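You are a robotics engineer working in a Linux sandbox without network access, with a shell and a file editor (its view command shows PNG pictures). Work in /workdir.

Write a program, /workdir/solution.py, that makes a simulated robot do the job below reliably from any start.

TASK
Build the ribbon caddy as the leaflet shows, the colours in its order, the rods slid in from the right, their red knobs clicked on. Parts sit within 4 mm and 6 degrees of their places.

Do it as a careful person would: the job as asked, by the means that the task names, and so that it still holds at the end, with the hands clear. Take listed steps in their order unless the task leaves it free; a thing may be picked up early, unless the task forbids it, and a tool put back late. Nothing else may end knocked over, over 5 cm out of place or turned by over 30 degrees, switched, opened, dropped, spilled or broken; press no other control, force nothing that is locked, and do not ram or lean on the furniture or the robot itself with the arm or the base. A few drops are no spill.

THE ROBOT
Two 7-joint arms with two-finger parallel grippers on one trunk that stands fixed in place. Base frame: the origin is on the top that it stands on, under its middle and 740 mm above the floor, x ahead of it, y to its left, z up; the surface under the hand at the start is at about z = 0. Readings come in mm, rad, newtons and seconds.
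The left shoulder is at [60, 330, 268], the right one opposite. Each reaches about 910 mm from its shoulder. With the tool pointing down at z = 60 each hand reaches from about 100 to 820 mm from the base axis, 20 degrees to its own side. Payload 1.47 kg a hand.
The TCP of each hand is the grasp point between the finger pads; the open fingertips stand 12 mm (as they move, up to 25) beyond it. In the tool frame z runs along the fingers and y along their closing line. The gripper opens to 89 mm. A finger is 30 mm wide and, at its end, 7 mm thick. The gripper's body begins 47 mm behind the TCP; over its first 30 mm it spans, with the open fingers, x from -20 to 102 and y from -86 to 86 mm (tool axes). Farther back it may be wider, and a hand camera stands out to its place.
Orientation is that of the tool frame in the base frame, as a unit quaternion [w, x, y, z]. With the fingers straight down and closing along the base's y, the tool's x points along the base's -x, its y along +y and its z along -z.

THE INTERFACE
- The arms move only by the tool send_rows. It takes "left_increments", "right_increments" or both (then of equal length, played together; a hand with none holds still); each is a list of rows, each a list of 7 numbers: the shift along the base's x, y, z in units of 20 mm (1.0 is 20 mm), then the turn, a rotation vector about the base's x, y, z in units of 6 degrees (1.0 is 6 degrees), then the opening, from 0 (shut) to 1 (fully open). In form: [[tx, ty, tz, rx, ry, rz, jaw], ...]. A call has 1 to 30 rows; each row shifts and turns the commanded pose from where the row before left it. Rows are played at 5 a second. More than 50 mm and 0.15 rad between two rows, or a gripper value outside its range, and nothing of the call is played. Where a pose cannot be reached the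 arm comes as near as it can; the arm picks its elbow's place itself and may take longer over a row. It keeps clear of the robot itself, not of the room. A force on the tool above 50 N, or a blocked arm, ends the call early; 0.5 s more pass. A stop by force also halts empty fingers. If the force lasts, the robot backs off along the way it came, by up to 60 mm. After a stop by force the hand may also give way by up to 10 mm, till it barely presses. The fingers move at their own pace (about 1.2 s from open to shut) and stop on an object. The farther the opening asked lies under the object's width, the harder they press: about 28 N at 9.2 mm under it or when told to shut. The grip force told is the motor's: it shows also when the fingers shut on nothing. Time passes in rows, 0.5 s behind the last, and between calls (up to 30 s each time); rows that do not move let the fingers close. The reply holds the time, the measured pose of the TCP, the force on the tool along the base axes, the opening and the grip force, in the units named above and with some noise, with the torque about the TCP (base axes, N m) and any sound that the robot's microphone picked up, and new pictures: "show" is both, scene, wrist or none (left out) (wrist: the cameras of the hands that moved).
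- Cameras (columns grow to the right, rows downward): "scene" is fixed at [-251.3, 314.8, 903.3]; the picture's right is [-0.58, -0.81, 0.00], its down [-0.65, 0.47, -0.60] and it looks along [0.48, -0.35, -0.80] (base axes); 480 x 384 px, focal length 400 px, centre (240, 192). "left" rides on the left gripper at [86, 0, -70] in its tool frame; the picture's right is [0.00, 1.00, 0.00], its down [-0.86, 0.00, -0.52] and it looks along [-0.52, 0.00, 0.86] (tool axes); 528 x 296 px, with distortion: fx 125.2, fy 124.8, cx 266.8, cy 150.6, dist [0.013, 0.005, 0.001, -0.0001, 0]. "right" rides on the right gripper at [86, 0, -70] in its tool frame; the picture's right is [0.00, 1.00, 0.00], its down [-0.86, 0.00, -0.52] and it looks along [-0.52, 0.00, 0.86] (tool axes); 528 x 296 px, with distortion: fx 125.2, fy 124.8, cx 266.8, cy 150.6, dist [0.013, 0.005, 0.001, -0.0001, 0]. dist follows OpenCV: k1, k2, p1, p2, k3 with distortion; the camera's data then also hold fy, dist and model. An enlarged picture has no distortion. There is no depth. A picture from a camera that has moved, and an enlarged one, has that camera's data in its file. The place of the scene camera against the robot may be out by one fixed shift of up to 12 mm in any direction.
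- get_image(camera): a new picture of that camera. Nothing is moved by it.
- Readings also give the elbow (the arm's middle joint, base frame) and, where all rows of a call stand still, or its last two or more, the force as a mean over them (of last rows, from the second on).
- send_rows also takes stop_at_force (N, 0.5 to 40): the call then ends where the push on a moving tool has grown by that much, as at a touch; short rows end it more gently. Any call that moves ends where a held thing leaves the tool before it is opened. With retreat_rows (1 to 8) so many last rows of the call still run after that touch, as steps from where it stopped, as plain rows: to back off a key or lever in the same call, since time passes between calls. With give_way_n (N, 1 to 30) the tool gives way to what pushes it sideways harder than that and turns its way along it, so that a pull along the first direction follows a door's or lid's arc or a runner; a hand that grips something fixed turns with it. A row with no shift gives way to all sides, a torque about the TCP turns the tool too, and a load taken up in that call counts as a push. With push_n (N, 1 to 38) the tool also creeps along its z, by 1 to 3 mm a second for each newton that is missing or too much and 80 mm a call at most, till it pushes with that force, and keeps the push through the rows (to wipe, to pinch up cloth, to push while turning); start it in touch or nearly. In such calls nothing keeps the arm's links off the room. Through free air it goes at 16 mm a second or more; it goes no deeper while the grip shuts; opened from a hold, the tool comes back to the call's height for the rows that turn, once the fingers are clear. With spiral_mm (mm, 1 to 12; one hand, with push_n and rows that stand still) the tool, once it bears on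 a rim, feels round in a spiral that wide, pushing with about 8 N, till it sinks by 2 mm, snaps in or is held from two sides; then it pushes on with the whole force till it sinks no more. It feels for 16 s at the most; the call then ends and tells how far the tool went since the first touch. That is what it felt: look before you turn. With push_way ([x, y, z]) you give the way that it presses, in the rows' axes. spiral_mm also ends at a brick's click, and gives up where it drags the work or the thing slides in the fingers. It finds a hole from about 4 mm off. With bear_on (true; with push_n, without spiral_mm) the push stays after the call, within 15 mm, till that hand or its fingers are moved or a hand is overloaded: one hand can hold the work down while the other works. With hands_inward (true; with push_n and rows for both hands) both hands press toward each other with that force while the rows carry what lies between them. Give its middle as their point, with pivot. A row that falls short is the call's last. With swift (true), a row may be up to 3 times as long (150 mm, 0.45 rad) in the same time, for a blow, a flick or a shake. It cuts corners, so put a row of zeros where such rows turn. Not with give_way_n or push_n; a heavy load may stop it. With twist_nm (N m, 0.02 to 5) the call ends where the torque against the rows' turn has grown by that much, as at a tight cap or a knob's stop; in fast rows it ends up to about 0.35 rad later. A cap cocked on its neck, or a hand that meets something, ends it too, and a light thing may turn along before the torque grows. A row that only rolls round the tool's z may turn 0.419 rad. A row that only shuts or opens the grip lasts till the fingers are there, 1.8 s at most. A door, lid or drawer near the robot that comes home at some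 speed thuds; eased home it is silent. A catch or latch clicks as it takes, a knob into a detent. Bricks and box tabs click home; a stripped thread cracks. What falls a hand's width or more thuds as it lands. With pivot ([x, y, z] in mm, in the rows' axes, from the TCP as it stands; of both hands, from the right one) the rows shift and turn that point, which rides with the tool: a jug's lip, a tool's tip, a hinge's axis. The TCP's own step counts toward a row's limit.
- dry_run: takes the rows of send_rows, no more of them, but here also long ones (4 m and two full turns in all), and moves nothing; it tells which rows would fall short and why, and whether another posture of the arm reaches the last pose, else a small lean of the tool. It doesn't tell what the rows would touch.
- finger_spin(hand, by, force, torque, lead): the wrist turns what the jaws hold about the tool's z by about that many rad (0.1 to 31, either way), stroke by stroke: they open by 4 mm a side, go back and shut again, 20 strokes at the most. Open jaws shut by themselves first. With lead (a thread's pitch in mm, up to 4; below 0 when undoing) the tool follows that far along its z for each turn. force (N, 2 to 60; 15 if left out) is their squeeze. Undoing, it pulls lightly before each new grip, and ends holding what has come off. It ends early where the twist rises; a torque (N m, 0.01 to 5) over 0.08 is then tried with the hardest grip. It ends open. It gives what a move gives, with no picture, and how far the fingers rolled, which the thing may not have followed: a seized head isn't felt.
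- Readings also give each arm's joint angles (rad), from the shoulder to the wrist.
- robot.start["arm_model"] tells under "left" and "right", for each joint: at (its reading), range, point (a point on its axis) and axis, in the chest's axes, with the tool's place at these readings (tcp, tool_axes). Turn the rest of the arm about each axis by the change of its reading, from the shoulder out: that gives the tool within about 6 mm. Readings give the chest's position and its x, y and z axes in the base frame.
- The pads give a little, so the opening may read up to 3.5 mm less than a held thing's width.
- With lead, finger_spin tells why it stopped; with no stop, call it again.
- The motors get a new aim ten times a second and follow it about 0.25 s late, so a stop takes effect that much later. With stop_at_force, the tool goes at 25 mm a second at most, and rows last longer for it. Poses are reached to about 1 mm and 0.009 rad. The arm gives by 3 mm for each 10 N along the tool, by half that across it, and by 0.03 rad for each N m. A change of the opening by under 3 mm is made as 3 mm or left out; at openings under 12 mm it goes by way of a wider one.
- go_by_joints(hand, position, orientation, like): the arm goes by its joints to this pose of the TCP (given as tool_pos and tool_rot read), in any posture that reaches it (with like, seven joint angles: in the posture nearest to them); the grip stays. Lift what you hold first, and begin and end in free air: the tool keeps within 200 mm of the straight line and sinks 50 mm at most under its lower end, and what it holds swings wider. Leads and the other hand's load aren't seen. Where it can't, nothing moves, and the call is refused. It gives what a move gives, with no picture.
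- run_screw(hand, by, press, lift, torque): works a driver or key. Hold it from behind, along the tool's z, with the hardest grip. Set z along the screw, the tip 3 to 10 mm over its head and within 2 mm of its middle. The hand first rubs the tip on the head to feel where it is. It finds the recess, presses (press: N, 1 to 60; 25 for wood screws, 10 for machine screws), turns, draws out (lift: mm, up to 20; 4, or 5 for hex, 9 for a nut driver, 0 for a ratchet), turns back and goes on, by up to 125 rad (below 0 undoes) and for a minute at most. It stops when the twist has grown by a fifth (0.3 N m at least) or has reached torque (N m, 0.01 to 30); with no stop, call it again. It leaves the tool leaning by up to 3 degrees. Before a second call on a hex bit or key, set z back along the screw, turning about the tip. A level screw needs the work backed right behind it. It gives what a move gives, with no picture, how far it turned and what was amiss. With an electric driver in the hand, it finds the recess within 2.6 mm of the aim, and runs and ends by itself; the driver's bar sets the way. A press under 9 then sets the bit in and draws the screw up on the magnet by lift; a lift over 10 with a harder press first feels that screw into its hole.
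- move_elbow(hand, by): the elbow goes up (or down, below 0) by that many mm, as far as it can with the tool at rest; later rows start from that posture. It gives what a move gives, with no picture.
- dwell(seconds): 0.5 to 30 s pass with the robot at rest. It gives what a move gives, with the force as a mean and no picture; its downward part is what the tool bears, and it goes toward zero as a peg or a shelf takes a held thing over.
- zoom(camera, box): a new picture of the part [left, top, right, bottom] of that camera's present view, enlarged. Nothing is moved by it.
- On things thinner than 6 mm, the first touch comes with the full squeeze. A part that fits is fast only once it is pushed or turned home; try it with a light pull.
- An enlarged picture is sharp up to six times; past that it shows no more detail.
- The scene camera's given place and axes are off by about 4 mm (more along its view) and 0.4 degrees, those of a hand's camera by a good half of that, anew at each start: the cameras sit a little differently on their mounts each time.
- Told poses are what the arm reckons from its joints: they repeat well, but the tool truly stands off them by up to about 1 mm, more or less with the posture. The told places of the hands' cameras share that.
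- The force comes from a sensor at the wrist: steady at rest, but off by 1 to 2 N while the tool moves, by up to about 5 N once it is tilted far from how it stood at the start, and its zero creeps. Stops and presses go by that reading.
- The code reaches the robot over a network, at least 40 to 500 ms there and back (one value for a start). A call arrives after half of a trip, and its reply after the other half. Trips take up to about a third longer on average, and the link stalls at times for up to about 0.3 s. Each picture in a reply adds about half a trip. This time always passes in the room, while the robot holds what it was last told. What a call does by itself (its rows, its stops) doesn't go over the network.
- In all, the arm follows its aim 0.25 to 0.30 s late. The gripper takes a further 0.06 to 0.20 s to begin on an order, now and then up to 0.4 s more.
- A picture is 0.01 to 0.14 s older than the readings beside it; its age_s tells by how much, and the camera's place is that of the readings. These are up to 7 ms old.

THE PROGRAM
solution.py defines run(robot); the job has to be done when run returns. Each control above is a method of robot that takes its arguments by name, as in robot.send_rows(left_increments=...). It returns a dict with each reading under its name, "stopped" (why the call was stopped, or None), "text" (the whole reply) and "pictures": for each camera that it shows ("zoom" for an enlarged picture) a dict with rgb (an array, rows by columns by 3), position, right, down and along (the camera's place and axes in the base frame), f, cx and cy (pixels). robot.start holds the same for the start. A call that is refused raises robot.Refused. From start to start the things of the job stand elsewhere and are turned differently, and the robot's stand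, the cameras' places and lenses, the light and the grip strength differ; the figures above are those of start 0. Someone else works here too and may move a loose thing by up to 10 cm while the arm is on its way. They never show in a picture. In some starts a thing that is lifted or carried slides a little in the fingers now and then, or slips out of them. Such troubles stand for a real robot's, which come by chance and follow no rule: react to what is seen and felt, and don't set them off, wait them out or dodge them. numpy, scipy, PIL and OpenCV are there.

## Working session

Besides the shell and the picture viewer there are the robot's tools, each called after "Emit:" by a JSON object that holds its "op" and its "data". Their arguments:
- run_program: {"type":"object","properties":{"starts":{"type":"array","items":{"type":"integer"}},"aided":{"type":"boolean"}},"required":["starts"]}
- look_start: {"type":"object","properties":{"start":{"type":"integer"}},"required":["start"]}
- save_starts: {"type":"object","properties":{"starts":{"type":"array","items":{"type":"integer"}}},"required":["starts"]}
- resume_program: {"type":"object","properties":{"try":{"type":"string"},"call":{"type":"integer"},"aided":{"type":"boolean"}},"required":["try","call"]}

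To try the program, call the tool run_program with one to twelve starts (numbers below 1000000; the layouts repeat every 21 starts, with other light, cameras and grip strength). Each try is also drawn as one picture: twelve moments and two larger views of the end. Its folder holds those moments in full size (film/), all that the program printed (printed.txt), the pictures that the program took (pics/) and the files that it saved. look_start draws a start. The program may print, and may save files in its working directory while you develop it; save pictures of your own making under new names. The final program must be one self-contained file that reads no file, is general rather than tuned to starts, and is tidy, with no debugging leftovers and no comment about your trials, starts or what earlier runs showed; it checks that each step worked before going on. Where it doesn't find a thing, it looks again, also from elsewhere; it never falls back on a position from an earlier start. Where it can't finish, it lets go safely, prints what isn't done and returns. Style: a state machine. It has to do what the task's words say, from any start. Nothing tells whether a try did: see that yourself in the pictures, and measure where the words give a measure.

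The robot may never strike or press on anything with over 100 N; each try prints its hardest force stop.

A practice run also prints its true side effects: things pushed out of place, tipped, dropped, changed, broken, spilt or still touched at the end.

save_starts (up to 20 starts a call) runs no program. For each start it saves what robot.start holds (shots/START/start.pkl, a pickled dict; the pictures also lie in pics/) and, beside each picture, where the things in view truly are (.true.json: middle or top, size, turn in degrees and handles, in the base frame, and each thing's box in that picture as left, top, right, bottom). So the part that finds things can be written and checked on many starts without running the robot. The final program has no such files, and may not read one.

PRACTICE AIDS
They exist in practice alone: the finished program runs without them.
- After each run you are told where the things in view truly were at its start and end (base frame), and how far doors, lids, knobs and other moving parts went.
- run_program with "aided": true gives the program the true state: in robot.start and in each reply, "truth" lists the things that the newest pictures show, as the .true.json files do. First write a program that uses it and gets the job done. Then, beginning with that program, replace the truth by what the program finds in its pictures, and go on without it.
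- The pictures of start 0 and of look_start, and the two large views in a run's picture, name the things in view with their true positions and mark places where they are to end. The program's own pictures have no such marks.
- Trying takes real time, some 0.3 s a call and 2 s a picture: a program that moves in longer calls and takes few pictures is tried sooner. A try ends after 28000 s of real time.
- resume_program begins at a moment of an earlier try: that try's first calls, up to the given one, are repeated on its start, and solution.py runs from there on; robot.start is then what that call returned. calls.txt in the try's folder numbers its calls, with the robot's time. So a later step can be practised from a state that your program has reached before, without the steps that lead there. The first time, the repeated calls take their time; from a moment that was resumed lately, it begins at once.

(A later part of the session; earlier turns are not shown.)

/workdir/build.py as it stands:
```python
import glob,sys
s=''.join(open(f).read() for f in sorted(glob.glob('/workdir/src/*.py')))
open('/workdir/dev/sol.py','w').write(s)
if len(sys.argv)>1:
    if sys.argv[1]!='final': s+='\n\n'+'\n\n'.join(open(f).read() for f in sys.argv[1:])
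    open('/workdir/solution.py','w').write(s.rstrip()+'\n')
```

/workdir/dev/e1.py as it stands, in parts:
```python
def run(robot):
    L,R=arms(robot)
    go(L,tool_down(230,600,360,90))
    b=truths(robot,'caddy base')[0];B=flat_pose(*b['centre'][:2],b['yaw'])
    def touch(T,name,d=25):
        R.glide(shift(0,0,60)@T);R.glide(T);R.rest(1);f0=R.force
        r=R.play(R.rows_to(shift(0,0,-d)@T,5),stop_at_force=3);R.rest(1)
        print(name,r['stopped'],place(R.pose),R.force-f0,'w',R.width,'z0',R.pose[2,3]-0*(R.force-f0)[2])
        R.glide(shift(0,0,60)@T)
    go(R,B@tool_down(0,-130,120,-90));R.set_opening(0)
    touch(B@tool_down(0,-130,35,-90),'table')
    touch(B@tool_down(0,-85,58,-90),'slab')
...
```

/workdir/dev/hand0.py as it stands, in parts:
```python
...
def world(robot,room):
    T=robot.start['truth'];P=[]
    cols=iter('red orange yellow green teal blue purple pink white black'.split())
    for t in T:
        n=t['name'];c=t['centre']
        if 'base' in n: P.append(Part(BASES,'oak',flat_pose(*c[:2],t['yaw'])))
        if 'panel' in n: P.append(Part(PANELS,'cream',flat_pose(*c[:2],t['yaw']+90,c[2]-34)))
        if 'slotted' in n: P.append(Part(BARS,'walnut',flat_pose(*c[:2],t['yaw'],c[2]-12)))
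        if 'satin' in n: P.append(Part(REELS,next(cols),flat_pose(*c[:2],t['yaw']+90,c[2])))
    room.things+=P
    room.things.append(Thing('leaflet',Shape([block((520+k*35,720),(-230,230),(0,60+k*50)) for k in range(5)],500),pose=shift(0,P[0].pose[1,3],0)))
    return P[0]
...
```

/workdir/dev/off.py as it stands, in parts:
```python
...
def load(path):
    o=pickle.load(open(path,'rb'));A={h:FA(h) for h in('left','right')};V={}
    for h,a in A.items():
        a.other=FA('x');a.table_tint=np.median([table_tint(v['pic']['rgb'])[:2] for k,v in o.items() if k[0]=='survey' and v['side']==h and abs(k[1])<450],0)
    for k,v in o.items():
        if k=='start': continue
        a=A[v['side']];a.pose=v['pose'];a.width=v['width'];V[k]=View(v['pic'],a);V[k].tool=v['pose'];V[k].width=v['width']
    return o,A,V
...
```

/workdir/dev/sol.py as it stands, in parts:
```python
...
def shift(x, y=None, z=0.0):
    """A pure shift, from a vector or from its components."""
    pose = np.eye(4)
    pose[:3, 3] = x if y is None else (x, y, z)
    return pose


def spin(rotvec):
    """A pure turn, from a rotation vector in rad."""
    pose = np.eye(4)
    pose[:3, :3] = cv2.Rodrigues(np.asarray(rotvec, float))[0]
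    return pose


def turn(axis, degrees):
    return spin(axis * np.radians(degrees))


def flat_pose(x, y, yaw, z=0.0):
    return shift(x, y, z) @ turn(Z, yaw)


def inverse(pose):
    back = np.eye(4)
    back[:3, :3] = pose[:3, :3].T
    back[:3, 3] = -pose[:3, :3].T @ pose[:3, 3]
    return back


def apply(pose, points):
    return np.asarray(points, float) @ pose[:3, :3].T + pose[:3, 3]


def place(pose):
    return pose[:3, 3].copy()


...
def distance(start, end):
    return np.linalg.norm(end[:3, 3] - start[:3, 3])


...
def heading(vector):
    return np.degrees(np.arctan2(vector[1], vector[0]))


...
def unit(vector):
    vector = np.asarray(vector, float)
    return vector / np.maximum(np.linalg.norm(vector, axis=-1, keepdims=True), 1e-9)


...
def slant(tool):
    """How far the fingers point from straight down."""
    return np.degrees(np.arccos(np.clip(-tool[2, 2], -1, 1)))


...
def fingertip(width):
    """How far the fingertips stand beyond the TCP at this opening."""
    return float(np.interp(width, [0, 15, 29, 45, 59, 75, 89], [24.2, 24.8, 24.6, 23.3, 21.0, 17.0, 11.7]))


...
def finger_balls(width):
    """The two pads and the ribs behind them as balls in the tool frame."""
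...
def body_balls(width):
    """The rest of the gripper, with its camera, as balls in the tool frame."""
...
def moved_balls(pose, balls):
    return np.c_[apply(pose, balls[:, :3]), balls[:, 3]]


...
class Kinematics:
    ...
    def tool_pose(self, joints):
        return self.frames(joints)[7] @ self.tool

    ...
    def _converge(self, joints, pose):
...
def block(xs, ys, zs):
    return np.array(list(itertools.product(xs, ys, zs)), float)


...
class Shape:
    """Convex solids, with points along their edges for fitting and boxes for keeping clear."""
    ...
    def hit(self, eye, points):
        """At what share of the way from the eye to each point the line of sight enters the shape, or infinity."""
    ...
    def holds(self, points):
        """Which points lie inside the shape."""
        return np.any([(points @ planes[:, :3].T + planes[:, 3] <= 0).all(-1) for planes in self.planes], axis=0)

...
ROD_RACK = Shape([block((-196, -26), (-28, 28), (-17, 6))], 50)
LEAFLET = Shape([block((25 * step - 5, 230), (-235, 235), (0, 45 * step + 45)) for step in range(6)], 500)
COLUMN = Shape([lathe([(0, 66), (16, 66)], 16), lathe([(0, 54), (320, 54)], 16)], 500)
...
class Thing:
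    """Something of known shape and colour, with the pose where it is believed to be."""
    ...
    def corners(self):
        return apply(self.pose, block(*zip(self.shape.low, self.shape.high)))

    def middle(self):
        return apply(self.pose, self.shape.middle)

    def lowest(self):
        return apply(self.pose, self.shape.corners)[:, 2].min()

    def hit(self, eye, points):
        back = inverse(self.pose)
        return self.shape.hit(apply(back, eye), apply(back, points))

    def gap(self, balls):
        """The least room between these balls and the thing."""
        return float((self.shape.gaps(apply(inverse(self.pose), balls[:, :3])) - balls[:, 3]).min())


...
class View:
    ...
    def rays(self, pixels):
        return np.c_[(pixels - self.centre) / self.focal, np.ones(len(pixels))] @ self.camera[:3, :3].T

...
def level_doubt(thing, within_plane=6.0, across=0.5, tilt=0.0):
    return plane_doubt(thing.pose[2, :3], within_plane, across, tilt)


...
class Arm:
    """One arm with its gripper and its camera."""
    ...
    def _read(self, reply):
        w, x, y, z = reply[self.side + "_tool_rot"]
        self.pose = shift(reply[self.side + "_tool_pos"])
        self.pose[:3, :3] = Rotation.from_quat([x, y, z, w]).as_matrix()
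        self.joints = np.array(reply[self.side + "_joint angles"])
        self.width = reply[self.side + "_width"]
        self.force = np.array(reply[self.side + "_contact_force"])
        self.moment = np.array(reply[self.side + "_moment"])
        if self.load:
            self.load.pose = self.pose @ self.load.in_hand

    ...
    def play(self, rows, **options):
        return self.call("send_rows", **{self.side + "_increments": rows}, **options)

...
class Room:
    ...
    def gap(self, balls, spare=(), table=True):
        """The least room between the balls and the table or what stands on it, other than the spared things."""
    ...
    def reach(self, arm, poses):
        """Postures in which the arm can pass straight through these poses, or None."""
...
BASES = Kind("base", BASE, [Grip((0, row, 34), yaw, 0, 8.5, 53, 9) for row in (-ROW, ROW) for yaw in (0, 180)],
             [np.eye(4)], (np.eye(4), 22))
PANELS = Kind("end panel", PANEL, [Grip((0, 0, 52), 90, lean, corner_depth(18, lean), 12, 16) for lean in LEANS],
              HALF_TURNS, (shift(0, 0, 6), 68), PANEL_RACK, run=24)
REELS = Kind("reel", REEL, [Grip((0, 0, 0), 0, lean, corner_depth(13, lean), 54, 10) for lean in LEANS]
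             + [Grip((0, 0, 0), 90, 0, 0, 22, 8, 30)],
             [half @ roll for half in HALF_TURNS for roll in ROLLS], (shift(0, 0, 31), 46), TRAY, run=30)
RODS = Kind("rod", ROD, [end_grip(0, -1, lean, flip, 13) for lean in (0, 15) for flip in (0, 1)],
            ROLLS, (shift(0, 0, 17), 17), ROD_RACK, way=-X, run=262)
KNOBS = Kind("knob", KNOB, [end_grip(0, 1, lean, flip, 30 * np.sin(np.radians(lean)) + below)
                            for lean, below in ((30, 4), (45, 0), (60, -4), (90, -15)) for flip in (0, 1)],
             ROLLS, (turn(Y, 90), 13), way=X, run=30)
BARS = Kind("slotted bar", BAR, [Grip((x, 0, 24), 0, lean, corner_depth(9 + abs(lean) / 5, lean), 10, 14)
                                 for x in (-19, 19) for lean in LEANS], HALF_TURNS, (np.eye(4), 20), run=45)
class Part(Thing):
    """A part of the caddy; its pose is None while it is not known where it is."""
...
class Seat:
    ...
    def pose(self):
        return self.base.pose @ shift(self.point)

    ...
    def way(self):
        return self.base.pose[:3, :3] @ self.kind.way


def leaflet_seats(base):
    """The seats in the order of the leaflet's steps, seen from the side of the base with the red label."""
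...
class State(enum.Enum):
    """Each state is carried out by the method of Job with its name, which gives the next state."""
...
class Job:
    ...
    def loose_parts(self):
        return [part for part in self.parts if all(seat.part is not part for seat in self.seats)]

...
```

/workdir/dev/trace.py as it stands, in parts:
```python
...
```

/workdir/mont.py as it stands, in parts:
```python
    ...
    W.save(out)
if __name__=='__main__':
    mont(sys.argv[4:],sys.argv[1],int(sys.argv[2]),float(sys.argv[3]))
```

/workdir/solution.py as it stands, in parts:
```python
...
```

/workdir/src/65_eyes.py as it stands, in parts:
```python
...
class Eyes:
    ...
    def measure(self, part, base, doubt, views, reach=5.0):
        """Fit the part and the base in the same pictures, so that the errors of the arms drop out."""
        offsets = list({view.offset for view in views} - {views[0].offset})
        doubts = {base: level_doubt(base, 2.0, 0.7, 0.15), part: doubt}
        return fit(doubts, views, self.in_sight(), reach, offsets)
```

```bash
        arm.move(hover_over(arm.pose, CARRY_HEIGHT - part.lowest()))
        return State.VERIFY

    def verify(self):
        plan, arm, part, base = self.plan, self.plan.arm, self.plan.part, self.base
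        if isinstance(plan.goal, Spot):
            self.eyes.confirm(part, arm.look(part.corners(), 1.3), 7)
            self.base_is_set = True
            return State.CHOOSE
        views = [arm.look(base.corners(), 1.05)]
        views.append(arm.look(part.corners(), 1.2, views[0].offset))
        self.eyes.measure(part, base, level_doubt(part, 2.0, 2.0, 2.0), views)
        plan.goal.part = part
        self.follow_base()
        return State.CHOOSE

    def recover(self):
        return State.DONE

    def finish(self):
        for arm in self.room.arms:
            self.room.park(arm)
        return State.DONE


def run(robot):
    job, state = Job(robot), State.SURVEY
    while state is not State.DONE:
        state = job.step(state)
E
cat > dev/trace.py <<'E'
import pickle,time,os,sys,traceback,io
np.set_printoptions(precision=2,suppress=True,linewidth=200)
CFG=eval(open('/workdir/dev/cfg.txt').read())
LOG=open('log.txt','w',buffering=1);N=[0];CALLS=[0];LAST={}
def log(*a): print(*a,file=LOG)
def tw(T): return np.r_[T[:3,3],np.degrees(rotvec_between(np.eye(4),T))]
def dbg(view,things,others,name):
    k=2;im=cv2.resize(view.rgb[...,::-1],None,fx=k,fy=k,interpolation=cv2.INTER_CUBIC)
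    for t in things:
        P,px,n,sc=view.outline(t,[o for o in others if o is not t])
        if not len(P): continue
        out=view.edges(px,n,np.maximum(2/sc,2),t.colour)
        for p,o,s in zip(px,out,sc):
            c=(255,0,255) if np.isnan(o) else (0,255,0) if abs(o*s)<0.3+0.5*s else (0,0,255)
            cv2.circle(im,tuple(np.round(((p+.5)*k-.5)*16).astype(int)),18,c,-1,cv2.LINE_AA,4)
    N[0]+=1;cv2.imwrite('d%03d.jpg'%N[0],im)
    pickle.dump(dict(rgb=view.rgb,camera=view.camera,f=view.focal,c=view.centre,things=[(t.name,t.colour,t.pose) for t in things]),open('d%03d.pkl'%N[0],'wb'))
    return N[0]
class Spy:
    def __init__(s,r): s.r=r;s.start=r.start;s.Refused=r.Refused
    def __getattr__(s,n):
        def f(**k):
            try: r=getattr(s.r,n)(**k)
            except s.Refused as e:
                CALLS[0]+=1;log('   REFUSED',n,e);raise
            CALLS[0]+=1
            if 'time_s' in r: LAST['t']=r['time_s']
            odd=[l for l in r['text'].split('\n') if not l.startswith(('time_s','left_','right_','chest','left joints','right joints','every row','stopped in row'))] if n!='zoom' else []
            st=r['stopped'] if r['stopped'] and 'as much as was asked' not in r['stopped'] else ''
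            if odd or st: log('   TEXT',CALLS[0],n,st,odd)
            return r
        return f
def wrapm(cls,name,after):
    old=getattr(cls,name)
    def f(self,*a,**k):
        g=after(self,*a,**k);next(g)
        try: r=old(self,*a,**k)
        except Exception as e:
            try: g.send(e)
            except StopIteration: pass
            raise
        try: g.send(r)
        except StopIteration: pass
        return r
    setattr(cls,name,f)
def t_feel(a,target,force,*x,**k):
    r=yield
    log('   feel',a.side,force,'N short',r if isinstance(r,Exception) else round(r,1),'off',tw(inverse(target)@a.pose),'F',a.force,'w',a.width)
wrapm(Arm,'feel',t_feel)
_fit=fit
def fit(doubts,views,*a,**k):
    r=_fit(doubts,views,*a,**k);LAST['fit']=r;return r
def t_confirm(e,part,view,*x,**k):
    old=part.pose;r=yield
    log('   confirm',part.name,'%.2f fill %.2f'%(LAST['fit'].get(part,-1),fill(part,[view],e.in_sight())),tw(inverse(old)@part.pose),'d',dbg(view,[part],e.in_sight(),''))
wrapm(Eyes,'confirm',t_confirm)
def t_measure(e,part,base,doubt,views,*x,**k):
    op,ob=part.pose,base.pose;r=yield
    r=LAST['fit']
    log('   measure base %.2f'%r.get(base,-1),tw(inverse(ob)@base.pose),'part %.2f fill %.2f'%(r.get(part,-1),fill(part,views,e.in_sight())),tw(inverse(op)@part.pose),'rel',place(inverse(base.pose)@part.pose),'d',[dbg(v,[base,part],e.in_sight(),'') for v in views])
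wrapm(Eyes,'measure',t_measure)
def t_cfind(c,shape,colour,*x,**k):
    r=yield
    if not isinstance(r,Exception): log('   find',colour,len(c.views),' | '.join('%.2f %s'%(m,apply(p,shape.middle).round()) for m,p in r))
wrapm(Chart,'find',t_cfind)
G=globals()
class P(pickle.Pickler):
    def persistent_id(s,o):
        if isinstance(o,Spy): return 'robot'
        if isinstance(o,(Kind,Shape)) or (isinstance(o,type) and G.get(o.__name__) is o and o is not Rotation):
            for k,v in G.items():
                if v is o: return k
        if isinstance(o,Grip):
            for k,v in G.items():
                if isinstance(v,Kind) and o in v.grips: return '%s.grips[%d]'%(k,v.grips.index(o))
        if isinstance(o,State): return 'State.'+o.name
def restore(f,robot):
    class U(pickle.Unpickler):
        def persistent_load(s,p): return robot if p=='robot' else eval(p,G)
    return U(open(f,'rb')).load()
def run(robot):
    robot=Spy(robot)
    if robot.start['time_s']>1:
        job,state,CALLS[0]=restore(CFG['resume'],robot)
        for a in job.room.arms: a._read(robot.start)
    else:
        job,state=Job(robot),State.SURVEY
        if CFG.get('seats'): job.seats=[job.seats[i] for i in CFG['seats']]
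    if 'hook' in G: hook(job,robot)
    while state is not State.DONE:
        if state.name in CFG.get('dump',('CHOOSE','FIND_PARTS','RECOVER','CLICK_KNOB','SLIDE_ROD','SLOT_BAR','ALIGN')):
            v=job.eyes.views
            if state.name not in('FIND_PARTS','RECOVER'): job.eyes.views=[]
            try: P(open('s%04d_%s.pkl'%(CALLS[0],state.name),'wb')).dump((job,state,CALLS[0]))
            except Exception as e: log('nodump',e)
            job.eyes.views=v
        if state.name==CFG.get('stop'): break
        t0=time.process_time();log('[%d %.0fs] %s'%(CALLS[0],LAST.get('t',0),state.name));sb=job.setback
        new=job.step(state)
        if job.setback is not sb: log('  !!',state.name,job.setback)
        if time.process_time()-t0>5: log('   cpu %.0f'%(time.process_time()-t0))
        p=job.plan
        if state is State.CHOOSE and new is State.APPROACH:
            log('  PLAN',p.part.name,p.part.middle().round(),'->',getattr(p.goal,'name','spot'),place(p.goal.pose).round(),p.arm.side,'grip',p.part.kind.grips.index(p.grip),'slant %.0f/%.0f'%(slant(p.grasp()),slant(p.goal.pose@p.last_turn@p.grip.pose)),p.pick_postures[-1],p.put_postures[-1])
        state=new
    log('END',CALLS[0],LAST.get('t'),'missing',[s.name for s in job.seats if not s.part])
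E
echo "dict(seats=[0,1,9,10,12,13,14,15,16,17])" > dev/cfg.txt; python3 build.py dev/trace.py; python3 -c "
import sys;sys.path.insert(0,'dev');import sol"; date
```

```text
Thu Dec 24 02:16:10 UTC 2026
```

```bash
cd /workdir && cat > dev/fake.py <<'E'
"""Offline stand-in: python3 dev/fake.py LAYOUT [seed] ; runs solution.py in /tmp/fake/N"""
import sys,os,json,glob,pickle,runpy,time
sys.path.insert(0,'/workdir/dev')
from sol import *
cv2.setNumThreads(1)
NAMES='red orange yellow green teal blue purple pink white black'.split()
def rgb(t,g,b):
    r=np.array([t/2,g,-t/2]);return np.clip(np.exp(r-r.max()+np.log(150)+b)-6,0,255)
RGB=dict(table=rgb(-.1,0,0),cream=rgb(.09,.01,.2),beech=rgb(.42,.05,.11),oak=rgb(.71,.02,-.1),walnut=rgb(.43,-.04,-.75),red=rgb(1,-.55,-.1),orange=rgb(1.35,.05,0),yellow=rgb(1.3,.45,0),green=rgb(-.03,.55,-.4),teal=rgb(-.9,.44,-.3),blue=rgb(-.8,-.12,-.5),purple=rgb(-.17,-.5,-.5),pink=rgb(.33,-.32,0),white=rgb(.09,.01,.25),black=rgb(.11,0,-1.25),holder=rgb(.85,.0,-1.4),floor=rgb(.7,-.12,-.3),grey=rgb(.06,0,-.1))
def layout(s,rng):
    T=[];seen=set()
    for f in sorted(glob.glob(f'/workdir/shots/{s}/pics/*.true.json'))[::-1]:
        j=json.load(open(f))
        for t in (j if isinstance(j,list) else j.get('things',j)):
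            if tuple(t['centre']) not in seen: seen.add(tuple(t['centre']));T.append(t)
    P=[];cols=iter(NAMES)
    for t in T:
        n=t['name'];c=t['centre']
        if 'caddy base' in n: P.append(Part(BASES,'oak',flat_pose(*c[:2],t['yaw'])))
        if 'end panel' in n: P.append(Part(PANELS,'cream',flat_pose(*c[:2],t['yaw']+90,6)))
        if 'slotted' in n: P.append(Part(BARS,'walnut',flat_pose(*c[:2],t['yaw'])))
        if 'satin' in n: P.append(Part(REELS,next(cols),flat_pose(*c[:2],t['yaw']+90,31)))
        if 'reel rod' in n and not any(p.kind is RODS for p in P):
            for y in(0,56): P.append(Part(RODS,'beech',flat_pose(*c[:2],t['yaw']+90,17)@shift(112.5,y,0)))
    f=f'/workdir/dev/layouts/{s}.pkl'
    if os.path.exists(f):
        yc,L=pickle.load(open(f,'rb'));K={k.name:k for k in(BASES,PANELS,REELS,RODS,KNOBS,BARS)}
        return [Part(K[n],c,p) for n,c,p in L],yc
    yc=min((-120,-20,80,180),key=lambda y:abs(y-P[0].pose[1,3]))
    while sum(p.kind is KNOBS for p in P)<2:
        c=(rng.uniform(100,420),yc-rng.uniform(330,480))
        if min(p.gap(np.array([[*c,20,12]])) for p in P)>30 and np.hypot(c[0]-60,c[1]+330)>130: P.append(Part(KNOBS,'red',shift(*c)@turn(Y,90)))
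    return P,yc
class Fake:
    class Refused(Exception): pass
    def __init__(s,n,seed):
        s.rng=np.random.default_rng(seed);s.parts,s.yc=layout(n,s.rng);s.base=s.parts[0]
        s.start=pickle.load(open(f'/workdir/shots/{n}/start.pkl','rb'));s.t=0
        s.A={h:Arm(s,h) for h in('left','right')}
        s.fixed=[Thing('h',p.kind.holder,'holder',p.pose) for p in s.parts if p.kind.holder]
        for t in s.fixed:
            if t.shape is ROD_RACK: t.pose=shift(0,0,-15)@t.pose
        s.fixed+=[Thing('l',LEAFLET,'cream',shift(525,s.yc,0))]+[Thing('c',COLUMN,'grey',shift(60,y,0)@turn(Y,-90)) for y in(330,-330)]
        s.events=eval(os.environ.get('EV','{}'));s.grips=0
    def reply(s,**k):
        r=dict(stopped=None,text='',time_s=s.t,pictures={})
        for h,a in s.A.items():
            x,y,z,w=Rotation.from_matrix(a.pose[:3,:3]).as_quat()
            r.update({h+'_tool_pos':place(a.pose),h+'_tool_rot':[w,x,y,z],h+'_joint angles':a.joints,h+'_width':a.width,h+'_contact_force':[0,0,0],h+'_moment':[0,0,0]})
            if a.load: a.load.pose=a.pose@a.rel
        r.update(k);return r
    def dwell(s,seconds): s.t+=seconds;return s.reply()
    def dry_run(s,**k): return dict(stopped=None,text='every row is in reach')
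    def drop(s,a,st):
        p=a.load;a.load=None;a.width=0;st=shift(0,0,-apply(st,p.shape.corners)[:,2].min())@st;c=p.middle()
        for k in range(5000):
            p.pose=flat_pose(*(c[:2]+s.rng.normal(0,30+k/20,2)),s.rng.uniform(0,360))@st;b=moved_balls(p.pose,p.shape.balls)
            if p.middle()[0]>60 and min(t.gap(b) for t in s.parts+s.fixed if t is not p)>5: break
        print('FAKE dropped',p.name,p.middle())
    def go_by_joints(s,hand,position,orientation,like):
        a=s.A[hand];a.joints=np.array(like);a.pose=a.kinematics.tool_pose(a.joints);s.t+=3
        if a.load and s.grips in s.events: s.reply();s.drop(a,s.events.pop(s.grips))
        return s.reply()
    def send_rows(s,stop_at_force=None,**k):
        for h,a in s.A.items():
            rows=k.get(h+'_increments')
            if rows is None: continue
            s.t+=len(rows)/5+.7;T=a.pose.copy();way=np.sum(rows,0)[:3]*20
            cut=1
            if stop_at_force and a.load:
                for q in [x.pose for x in leaflet_seats(s.base) if x.kind is a.load.kind]:
                    d=(place(q)-place(a.load.pose))@unit(way)
                    if np.linalg.norm(place(a.load.pose)+d*unit(way)-place(q))<3 and -1<d<np.linalg.norm(way) and way@(s.base.pose[:3,:3]@a.load.kind.way)>0: cut=d/np.linalg.norm(way)
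                if a.load.lowest()+way[2]<0: cut=-a.load.lowest()/way[2]
            for r in rows:
                p=place(T)+20*np.array(r[:3])*cut;T=spin(np.radians(6*np.array(r[3:6])))@T;T[:3,3]=p
                q=a.kinematics._converge(a.joints,T)
                if q is None or (q<a.kinematics.limits[:,0]).any() or (q>a.kinematics.limits[:,1]).any(): print('FAKE short',q);break
                a.joints,a.pose=q,T.copy()
            s.reply();w=rows[-1][6]*88.9
            if a.load:
                if w>a.width+1: a.load=None;a.width=w
            else:
                if w<a.width-3:
                    for p in s.parts:
                        pts=block(np.linspace(-14,14,8),np.arange(-a.width/2,a.width/2,.5),fingertip(a.width-10)-np.linspace(1,38,12));m=p.shape.holds(apply(inverse(p.pose)@a.pose,pts))
                        if m.any():
                            y=pts[m,1];w=y.max()-y.min()+.25;a.load=p;a.rel=shift(0,-(y.max()+y.min())/2)@inverse(a.pose)@p.pose;s.grips+=1;break
                a.width=w
        return s.reply()
    def zoom(s,camera,box):
        a=s.A[camera];C=a.pose@a.told_mount;k=528/(box[2]-box[0]);L=a.lens;f,cx,cy=L['f']*k,(L['cx']-box[0])*k,(L['cy']-box[1])*k
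        v,u=np.mgrid[0:296,0:528];eye=place(C);rays=np.stack([(u+.5-cx)/f,(v+.5-cy)/f,np.ones(u.shape)],-1)@C[:3,:3].T*1000
        depth=np.where(rays[...,2]<0,-eye[2]/np.minimum(rays[...,2],-1e-6),50);g=eye+rays*depth[...,None]
        im=np.where(((abs(g[...,1]-s.yc)<600)&(g[...,0]>-75)&(g[...,0]<725))[...,None],RGB['table'],RGB['floor'])
        label=Thing('l',LABEL,'red',s.base.pose)
        for t in s.parts+s.fixed+[label]+[Thing('g',fingers(round(b.width)),'black',b.pose) for b in s.A.values()]:
            c=apply(inverse(C),t.corners())
            if c[:,2].max()<1: continue
            px=f*c[:,:2]/np.maximum(c[:,2:],1)+(cx,cy);lo=np.clip(px.min(0),0,(528,296)).astype(int);hi=np.clip(px.max(0)+1,0,(528,296)).astype(int)
            w=np.s_[lo[1]:hi[1],lo[0]:hi[0]]
            if not depth[w].size: continue
            h=t.hit(eye,eye+rays[w].reshape(-1,3)).reshape(depth[w].shape);m=h<depth[w];depth[w][m]=h[m];im[w][m]=RGB[t.colour]
        im=cv2.GaussianBlur(im,(0,0),0.7).astype(np.uint8)
        return dict(stopped=None,text='',pictures=dict(zoom=dict(rgb=im,position=eye,right=C[:3,0],down=C[:3,1],along=C[:3,2],f=f,cx=cx,cy=cy)))
LABEL=Shape([block((-25,25),(-95.2,-94),(8,20))],50)
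@functools.cache
def fingers(w): return Shape([block((-15,15),(s*w/2,s*(w/2+7)),(fingertip(w),fingertip(w)-42)) for s in(-1,1)]+[block((-22,30),(-50,50),(-48,-280))],500)
if __name__=='__main__':
    for n in sys.argv[1].split(','):
        n=int(n);seed=int(sys.argv[2]) if len(sys.argv)>2 else 0;d=f'/tmp/fake/{n}';os.system(f'rm -rf {d}; mkdir -p {d}');os.chdir(d);t0=time.time()
        r=Fake(n,seed);runpy.run_path('/workdir/solution.py')['run'](r)
        bad=[x.name for x in leaflet_seats(r.base) if not any(p.kind is x.kind and p.colour==x.colour and distance(p.pose,x.pose)<3 for p in r.parts)]
        print('layout',n,'robot s',round(r.t),'real',round(time.time()-t0),'base',place(r.base.pose).round(),round(heading(r.base.pose[:3,0])),'missing',bad,flush=True)
E
export OMP_NUM_THREADS=1; timeout 550 python3 dev/fake.py 1 2>&1 | tail -20; cut -c1-200 /tmp/fake/1/log.txt | grep -v -e confirm -e feel | head -70
```

```text
CHOOSE: no grip takes the front knob to its seat
layout 1 robot s 454 real 131 base [320.  20.  -3.] -90 missing ['blue reel', 'purple reel', 'pink reel', 'white reel', 'black reel', 'red reel', 'orange reel', 'teal reel', 'back knob', 'front knob', 'back bar', 'front bar']
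[0 0s] SURVEY
   TEXT 1 go_by_joints  ['']
   TEXT 2 dwell  ['']
   TEXT 4 go_by_joints  ['']
   TEXT 5 dwell  ['']
   TEXT 7 go_by_joints  ['']
   TEXT 8 dwell  ['']
   TEXT 10 go_by_joints  ['']
   TEXT 11 dwell  ['']
   TEXT 13 go_by_joints  ['']
   TEXT 14 dwell  ['']
   TEXT 16 go_by_joints  ['']
   TEXT 17 dwell  ['']
   TEXT 19 go_by_joints  ['']
   TEXT 20 dwell  ['']
   TEXT 22 go_by_joints  ['']
   TEXT 23 go_by_joints  ['']
   TEXT 24 go_by_joints  ['']
   TEXT 25 dwell  ['']
   TEXT 27 go_by_joints  ['']
   TEXT 28 dwell  ['']
   TEXT 30 go_by_joints  ['']
   TEXT 31 dwell  ['']
   TEXT 33 go_by_joints  ['']
   TEXT 34 dwell  ['']
   TEXT 36 go_by_joints  ['']
   TEXT 37 go_by_joints  ['']
   TEXT 38 go_by_joints  ['']
   TEXT 39 dwell  ['']
   TEXT 41 go_by_joints  ['']
   TEXT 42 dwell  ['']
   TEXT 44 go_by_joints  ['']
   TEXT 45 dwell  ['']
   find oak 14 1.00 [213.  31.  22.] | 0.01 [ 409. -332.   22.]
   cpu 9
[46 61s] CALIBRATE
   TEXT 47 go_by_joints  ['']
   TEXT 48 dwell  ['']
   TEXT 50 go_by_joints  ['']
   TEXT 51 dwell  ['']
   TEXT 53 go_by_joints  ['']
   TEXT 54 dwell  ['']
   TEXT 56 go_by_joints  ['']
   TEXT 57 dwell  ['']
   TEXT 59 go_by_joints  ['']
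   TEXT 60 go_by_joints  ['']
   TEXT 61 go_by_joints  ['']
   TEXT 62 go_by_joints  ['']
   TEXT 63 dwell  ['']
   TEXT 65 go_by_joints  ['']
   TEXT 66 dwell  ['']
   TEXT 68 go_by_joints  ['']
   TEXT 69 dwell  ['']
   TEXT 71 go_by_joints  ['']
   TEXT 72 dwell  ['']
[73 98s] FIND_PARTS
   find cream 14 0.92 [ 192. -198.   40.] | 0.91 [ 215. -240.   40.]
   find cream 14 0.91 [ 215. -240.   40.]
   find blue 14 0.85 [164. 215.  31.] | 0.06 [166. 235.  31.]
   find purple 14 0.82 [301. 268.  31.] | 0.07 [302. 287.  31.]
   find pink 14 0.79 [174. 303.  31.] | 0.01 [162. 323.  31.]
   find white 14 0.94 [305. 356.  31.]
   find red 14 0.82 [303. 312.  31.]
   find orange 14 0.90 [169. 259.  31.] | 0.17 [171. 278.  31.]
   find yellow 14 0.90 [298. 224.  31.] | 0.03 [273. 239.  31.]
   find green 14 0.81 [178. 347.  31.] | 0.03 [202. 359.  31.]
   find teal 14 0.86 [308. 400.  31.] | 0.02 [288. 386.  31.]
   find beech 14 0.96 [ 448. -339.   17.] | 0.96 [ 392. -334.   17.]
   find beech 14 0.96 [ 392. -334.   17.]
   find walnut 14 0.99 [465. 261.  12.] | 0.95 [386. 345.  12.]
```

```bash
cd /workdir && sed -i "s/if not l.startswith(('time_s'/if l and not l.startswith(('time_s'/" dev/trace.py; cut -c1-220 /tmp/fake/1/log.txt | grep -e PLAN -e '!!' -e cpu -e measure -e 'find red'; ls /tmp/fake/1/*.pkl | grep CHOOSE | tail -1
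cat > dev/ld.py <<'E'
import sys,os,runpy,pickle,glob
os.makedirs('/tmp/ld',exist_ok=True);_c=os.getcwd();os.chdir('/tmp/ld')
exec(open('/workdir/dev/sol.py').read());exec(open('/workdir/dev/trace.py').read());os.chdir(_c);LOG=sys.stdout
def ld(f): return restore(f,None)[0]
E
cat > /tmp/t3.py <<'E'
exec(open('dev/ld.py').read())
job=ld(sorted(glob.glob('/tmp/fake/1/*CHOOSE.pkl'))[-1]);room=job.room
seat=[s for s in job.seats if not s.part][0];part=[p for p in job.loose_parts() if p.kind is KNOBS][0]
for g in KNOBS.grips:
    T=seat.pose@g.pose;T0=part.pose@g.pose
    print(slant(T),room.gap(moved_balls(T,body_balls(29))),room.gap(moved_balls(T,finger_balls(29))),bool(room.reach(room.left,[T])),'|',slant(T0),room.gap(moved_balls(T0,body_balls(38)),[part]),room.gap(moved_balls(T0,finger_balls(38)),[part]))
E
python3 /tmp/t3.py
```

```text
   cpu 9
   find red 14 0.82 [303. 312.  31.]
   find red 14 0.96 [ 294. -359.   11.] | 0.96 [ 304. -290.   11.]
   find red 14 0.96 [ 304. -290.   11.]
   cpu 57
  PLAN base [213.  31.  22.] -> spot [320.  20.   0.] right grip 3 slant 0/0 [ 1.2   0.19  0.    2.4  -0.    0.55 -1.9 ] [ 0.86  0.27  0.    2.28 -0.    0.59 -0.71]
  PLAN end panel [ 192. -198.   40.] -> left panel [320. 129.  10.] right grip 1 slant 15/15 [ 1.17 -0.39  0.    2.95  2.72 -0.41 -2.08] [ 0.97  0.5   0.    1.82  0.26  0.99 -2.33]
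   measure base 1.00 [-0.12 -0.15 -0.72 -0.01  0.04  0.06] part 1.00 fill 1.00 [-0.12 -0.29  0.29 -0.08  0.    0.09] rel [-108.78    0.55   36.93] d [6, 7]
   measure base 1.00 [ 0.01  0.04 -0.09 -0.01 -0.01 -0.02] part 1.00 fill 1.00 [ 0.09  0.03 -0.7   0.11  0.02 -0.08] rel [-108.92   -0.05   11.41] d [8, 9]
  PLAN end panel [ 215. -240.   40.] -> right panel [320. -89.   9.] right grip 2 slant 15/15 [ 0.52 -0.52  0.    3.    0.01  0.92  0.02] [0.66 0.05 0.   2.46 0.21 0.85 0.5 ]
   measure base 1.00 [ 0.    0.16 -0.3   0.02 -0.03  0.02] part 1.00 fill 1.00 [-0.17  0.11 -0.07  0.08 -0.02  0.06] rel [108.84  -0.07  36.17] d [12, 13]
   measure base 1.00 [-0.04 -0.15  0.32 -0.03 -0.06 -0.03] part 1.00 fill 1.00 [-0.03 -0.11 -0.31 -0.55 -0.02 -0.04] rel [109.02   0.09  11.26] d [14, 15]
  PLAN yellow reel [298. 224.  31.] -> yellow reel [281.  20.  49.] left grip 0 slant 0/0 [ 0.42 -0.28  0.    2.99  0.    0.44 -1.21] [ 0.95  0.03  0.    2.57  0.    0.54 -0.62]
   measure base 1.00 [ 0.01  0.06 -0.1  -0.    0.01  0.05] part 1.00 fill 1.00 [-0.07  0.   -0.06  0.   -0.12 -0.  ] rel [ -0.11 -39.06  81.54] d [18, 19]
   measure base 0.99 [-0.03  0.01  0.02  0.    0.01 -0.02] part 1.00 fill 1.00 [ 0.04 -0.   -0.   -0.01  0.27 -0.01] rel [  0.07 -39.01  51.47] d [20, 21]
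   cpu 7
  PLAN green reel [178. 347.  31.] -> green reel [281. -18.  49.] left grip 3 slant 33/30 [-0.59 -0.35  0.    3.02  0.29  1.02 -2.41] [ 1.01  0.02  0.    2.64  1.49  0.27 -1.98]
   measure base 0.98 [ 0.02  0.14 -0.03  0.   -0.   -0.04] part 1.00 fill 1.00 [ 0.04  0.04 -0.02  0.   -0.07  0.  ] rel [ 38.05 -39.08  81.51] d [24, 25]
   measure base 0.98 [ 0.17 -0.09 -0.04 -0.   -0.01 -0.02] part 0.91 fill 0.98 [-0.04 -0.02 -0.46 -0.   -0.02  0.02] rel [ 37.81 -38.92  51.07] d [26, 27]
  PLAN rod [ 392. -334.   17.] -> back rod [359. -95.  50.] right grip 1 slant 0/0 [-0.39  0.04  0.    2.69 -0.    0.41 -1.88] [ 0.63 -0.01  0.    2.61 -0.    0.55 -0.94]
   measure base 0.98 [-0.23 -0.11  0.02  0.01 -0.    0.08] part 0.99 fill 0.99 [-0.04 -0.    0.15  0.   -0.02  0.  ] rel [377.24  38.62  53.11] d [30, 31, 32]
   measure base 1.00 [ 0.12  0.06 -0.01  0.   -0.01 -0.03] part 1.00 fill 0.97 [-0.1  -0.01  0.22  0.03 -0.07 -0.  ] rel [114.77  39.01  53.2 ] d [33, 34]
  PLAN rod [ 448. -339.   17.] -> front rod [281. -95.  50.] right grip 1 slant 0/15 [-0.35  0.18  0.    2.5  -0.    0.46 -1.84] [ 0.68 -0.05  0.    2.62  0.23  0.79 -1.07]
   measure base 0.92 [-0.13 -0.05  0.01 -0.    0.01 -0.  ] part 0.99 fill 0.99 [-0.05 -0.03  0.19  0.   -0.02 -0.01] rel [377.07 -38.91  53.22] d [37, 38, 39]
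   measure base 1.00 [0.07 0.02 0.01 0.   0.01 0.03] part 0.99 fill 1.00 [-0.07  0.11  0.15  0.01 -0.08  0.07] rel [114.84 -38.97  53.15] d [40, 41]
  PLAN knob [ 304. -290.   11.] -> back knob [359. 135.  50.] left grip 1 slant 60/30 [ 0.91  0.96  0.    1.44  1.27  1.12 -2.3 ] [ 0.33 -0.09  0.    2.76  1.08  0.57  0.94]
   measure base 1.00 [ 0.05 -0.01  0.08  0.    0.02 -0.01] part 1.00 fill 1.00 [ 0.02 -0.01 -0.01  0.    0.23  0.  ] rel [-145.04   38.99   52.46] d [44, 45, 46, 47]
   measure base 0.97 [ 0.    0.03  0.05 -0.01 -0.02  0.03] part 1.00 fill 1.00 [-5.57  0.02 -0.21  0.01 -0.73  0.02] rel [-120.53   39.05   52.4 ] d [48, 49]
  !! CHOOSE no grip takes the front knob to its seat
   cpu 20
/tmp/fake/1/s0276_CHOOSE.pkl
30.050894340036802 29.788031306560164 3.4980762113533332 True | 59.9999999994075 -36.09642433491472 3.833283773824232
30.050894340036802 3.9264511918424745 3.4980762113533617 True | 59.9999999994075 3.929212658479109 3.8332837738242356
45.050890805830456 14.598857009823625 3.725483399593924 True | 44.99999999940749 -3.3086431667332334 4.212137795835631
45.050890805830456 -15.027671029959038 3.725483399593924 True | 44.99999999940749 30.868184328697886 4.212137795835635
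60.050888763263664 -17.106467725434776 3.644486372867118 True | 29.999999999407493 19.073276406306597 4.247350011911114
60.050888763263664 -25.43810652458569 3.644486372867118 True | 29.999999999407493 35.52684452166352 4.247350011911117
90.05088597058729 -47.27204262091152 2.600000000000006 False | 0.0 33.83983121519004 3.3008325623667014
90.05088597058729 -69.31766331217798 2.600000000000006 False | 0.0 33.83983121519005 3.3008325623667014
```

```bash
cd /workdir && python3 - <<'E'
s=open('dev/fake.py').read()
s=s.replace("if a.load.lowest()+way[2]<0: cut=-a.load.lowest()/way[2]","lo=a.load.lowest()-4*(a.load is s.base)\n                if lo+way[2]<0: cut=-lo/way[2]")
open('dev/fake.py','w').write(s)
s=open('src/65_eyes.py').read()
s=s.replace('''        doubts = {base: level_doubt(base, 2.0''','''        base.pose = flat_pose(*place(base.pose)[:2], heading(base.pose[:3, 0]))
        doubts = {base: level_doubt(base, 2.0''')
open('src/65_eyes.py','w').write(s)
s=open('dev/trace.py').read()
s=s.replace('''            if 'time_s' in r:''','''            if r.get('truth'): LAST['truth']=r['truth']
            if 'time_s' in r:''').replace('''        state=new
''','''        if state is State.VERIFY and LAST.get('truth') and p.part.pose is not None:
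            t=min(LAST['truth'],key=lambda t:np.linalg.norm(t['centre']-p.part.middle()));log('   truth',t['name'],t['centre']-p.part.middle(),t['yaw'],t['tilt'])
        if state is State.FIND_PARTS and not os.path.exists('layout.pkl'): pickle.dump(((job.eyes.low[1]+job.eyes.high[1])/2,[(t.kind.name,t.colour,t.pose) for t in [job.base]+job.parts]),open('layout.pkl','wb'))
        state=new
''')
open('dev/trace.py','w').write(s)
E
echo "dict()" > dev/cfg.txt; python3 build.py dev/trace.py
```

```text
(no output)
```

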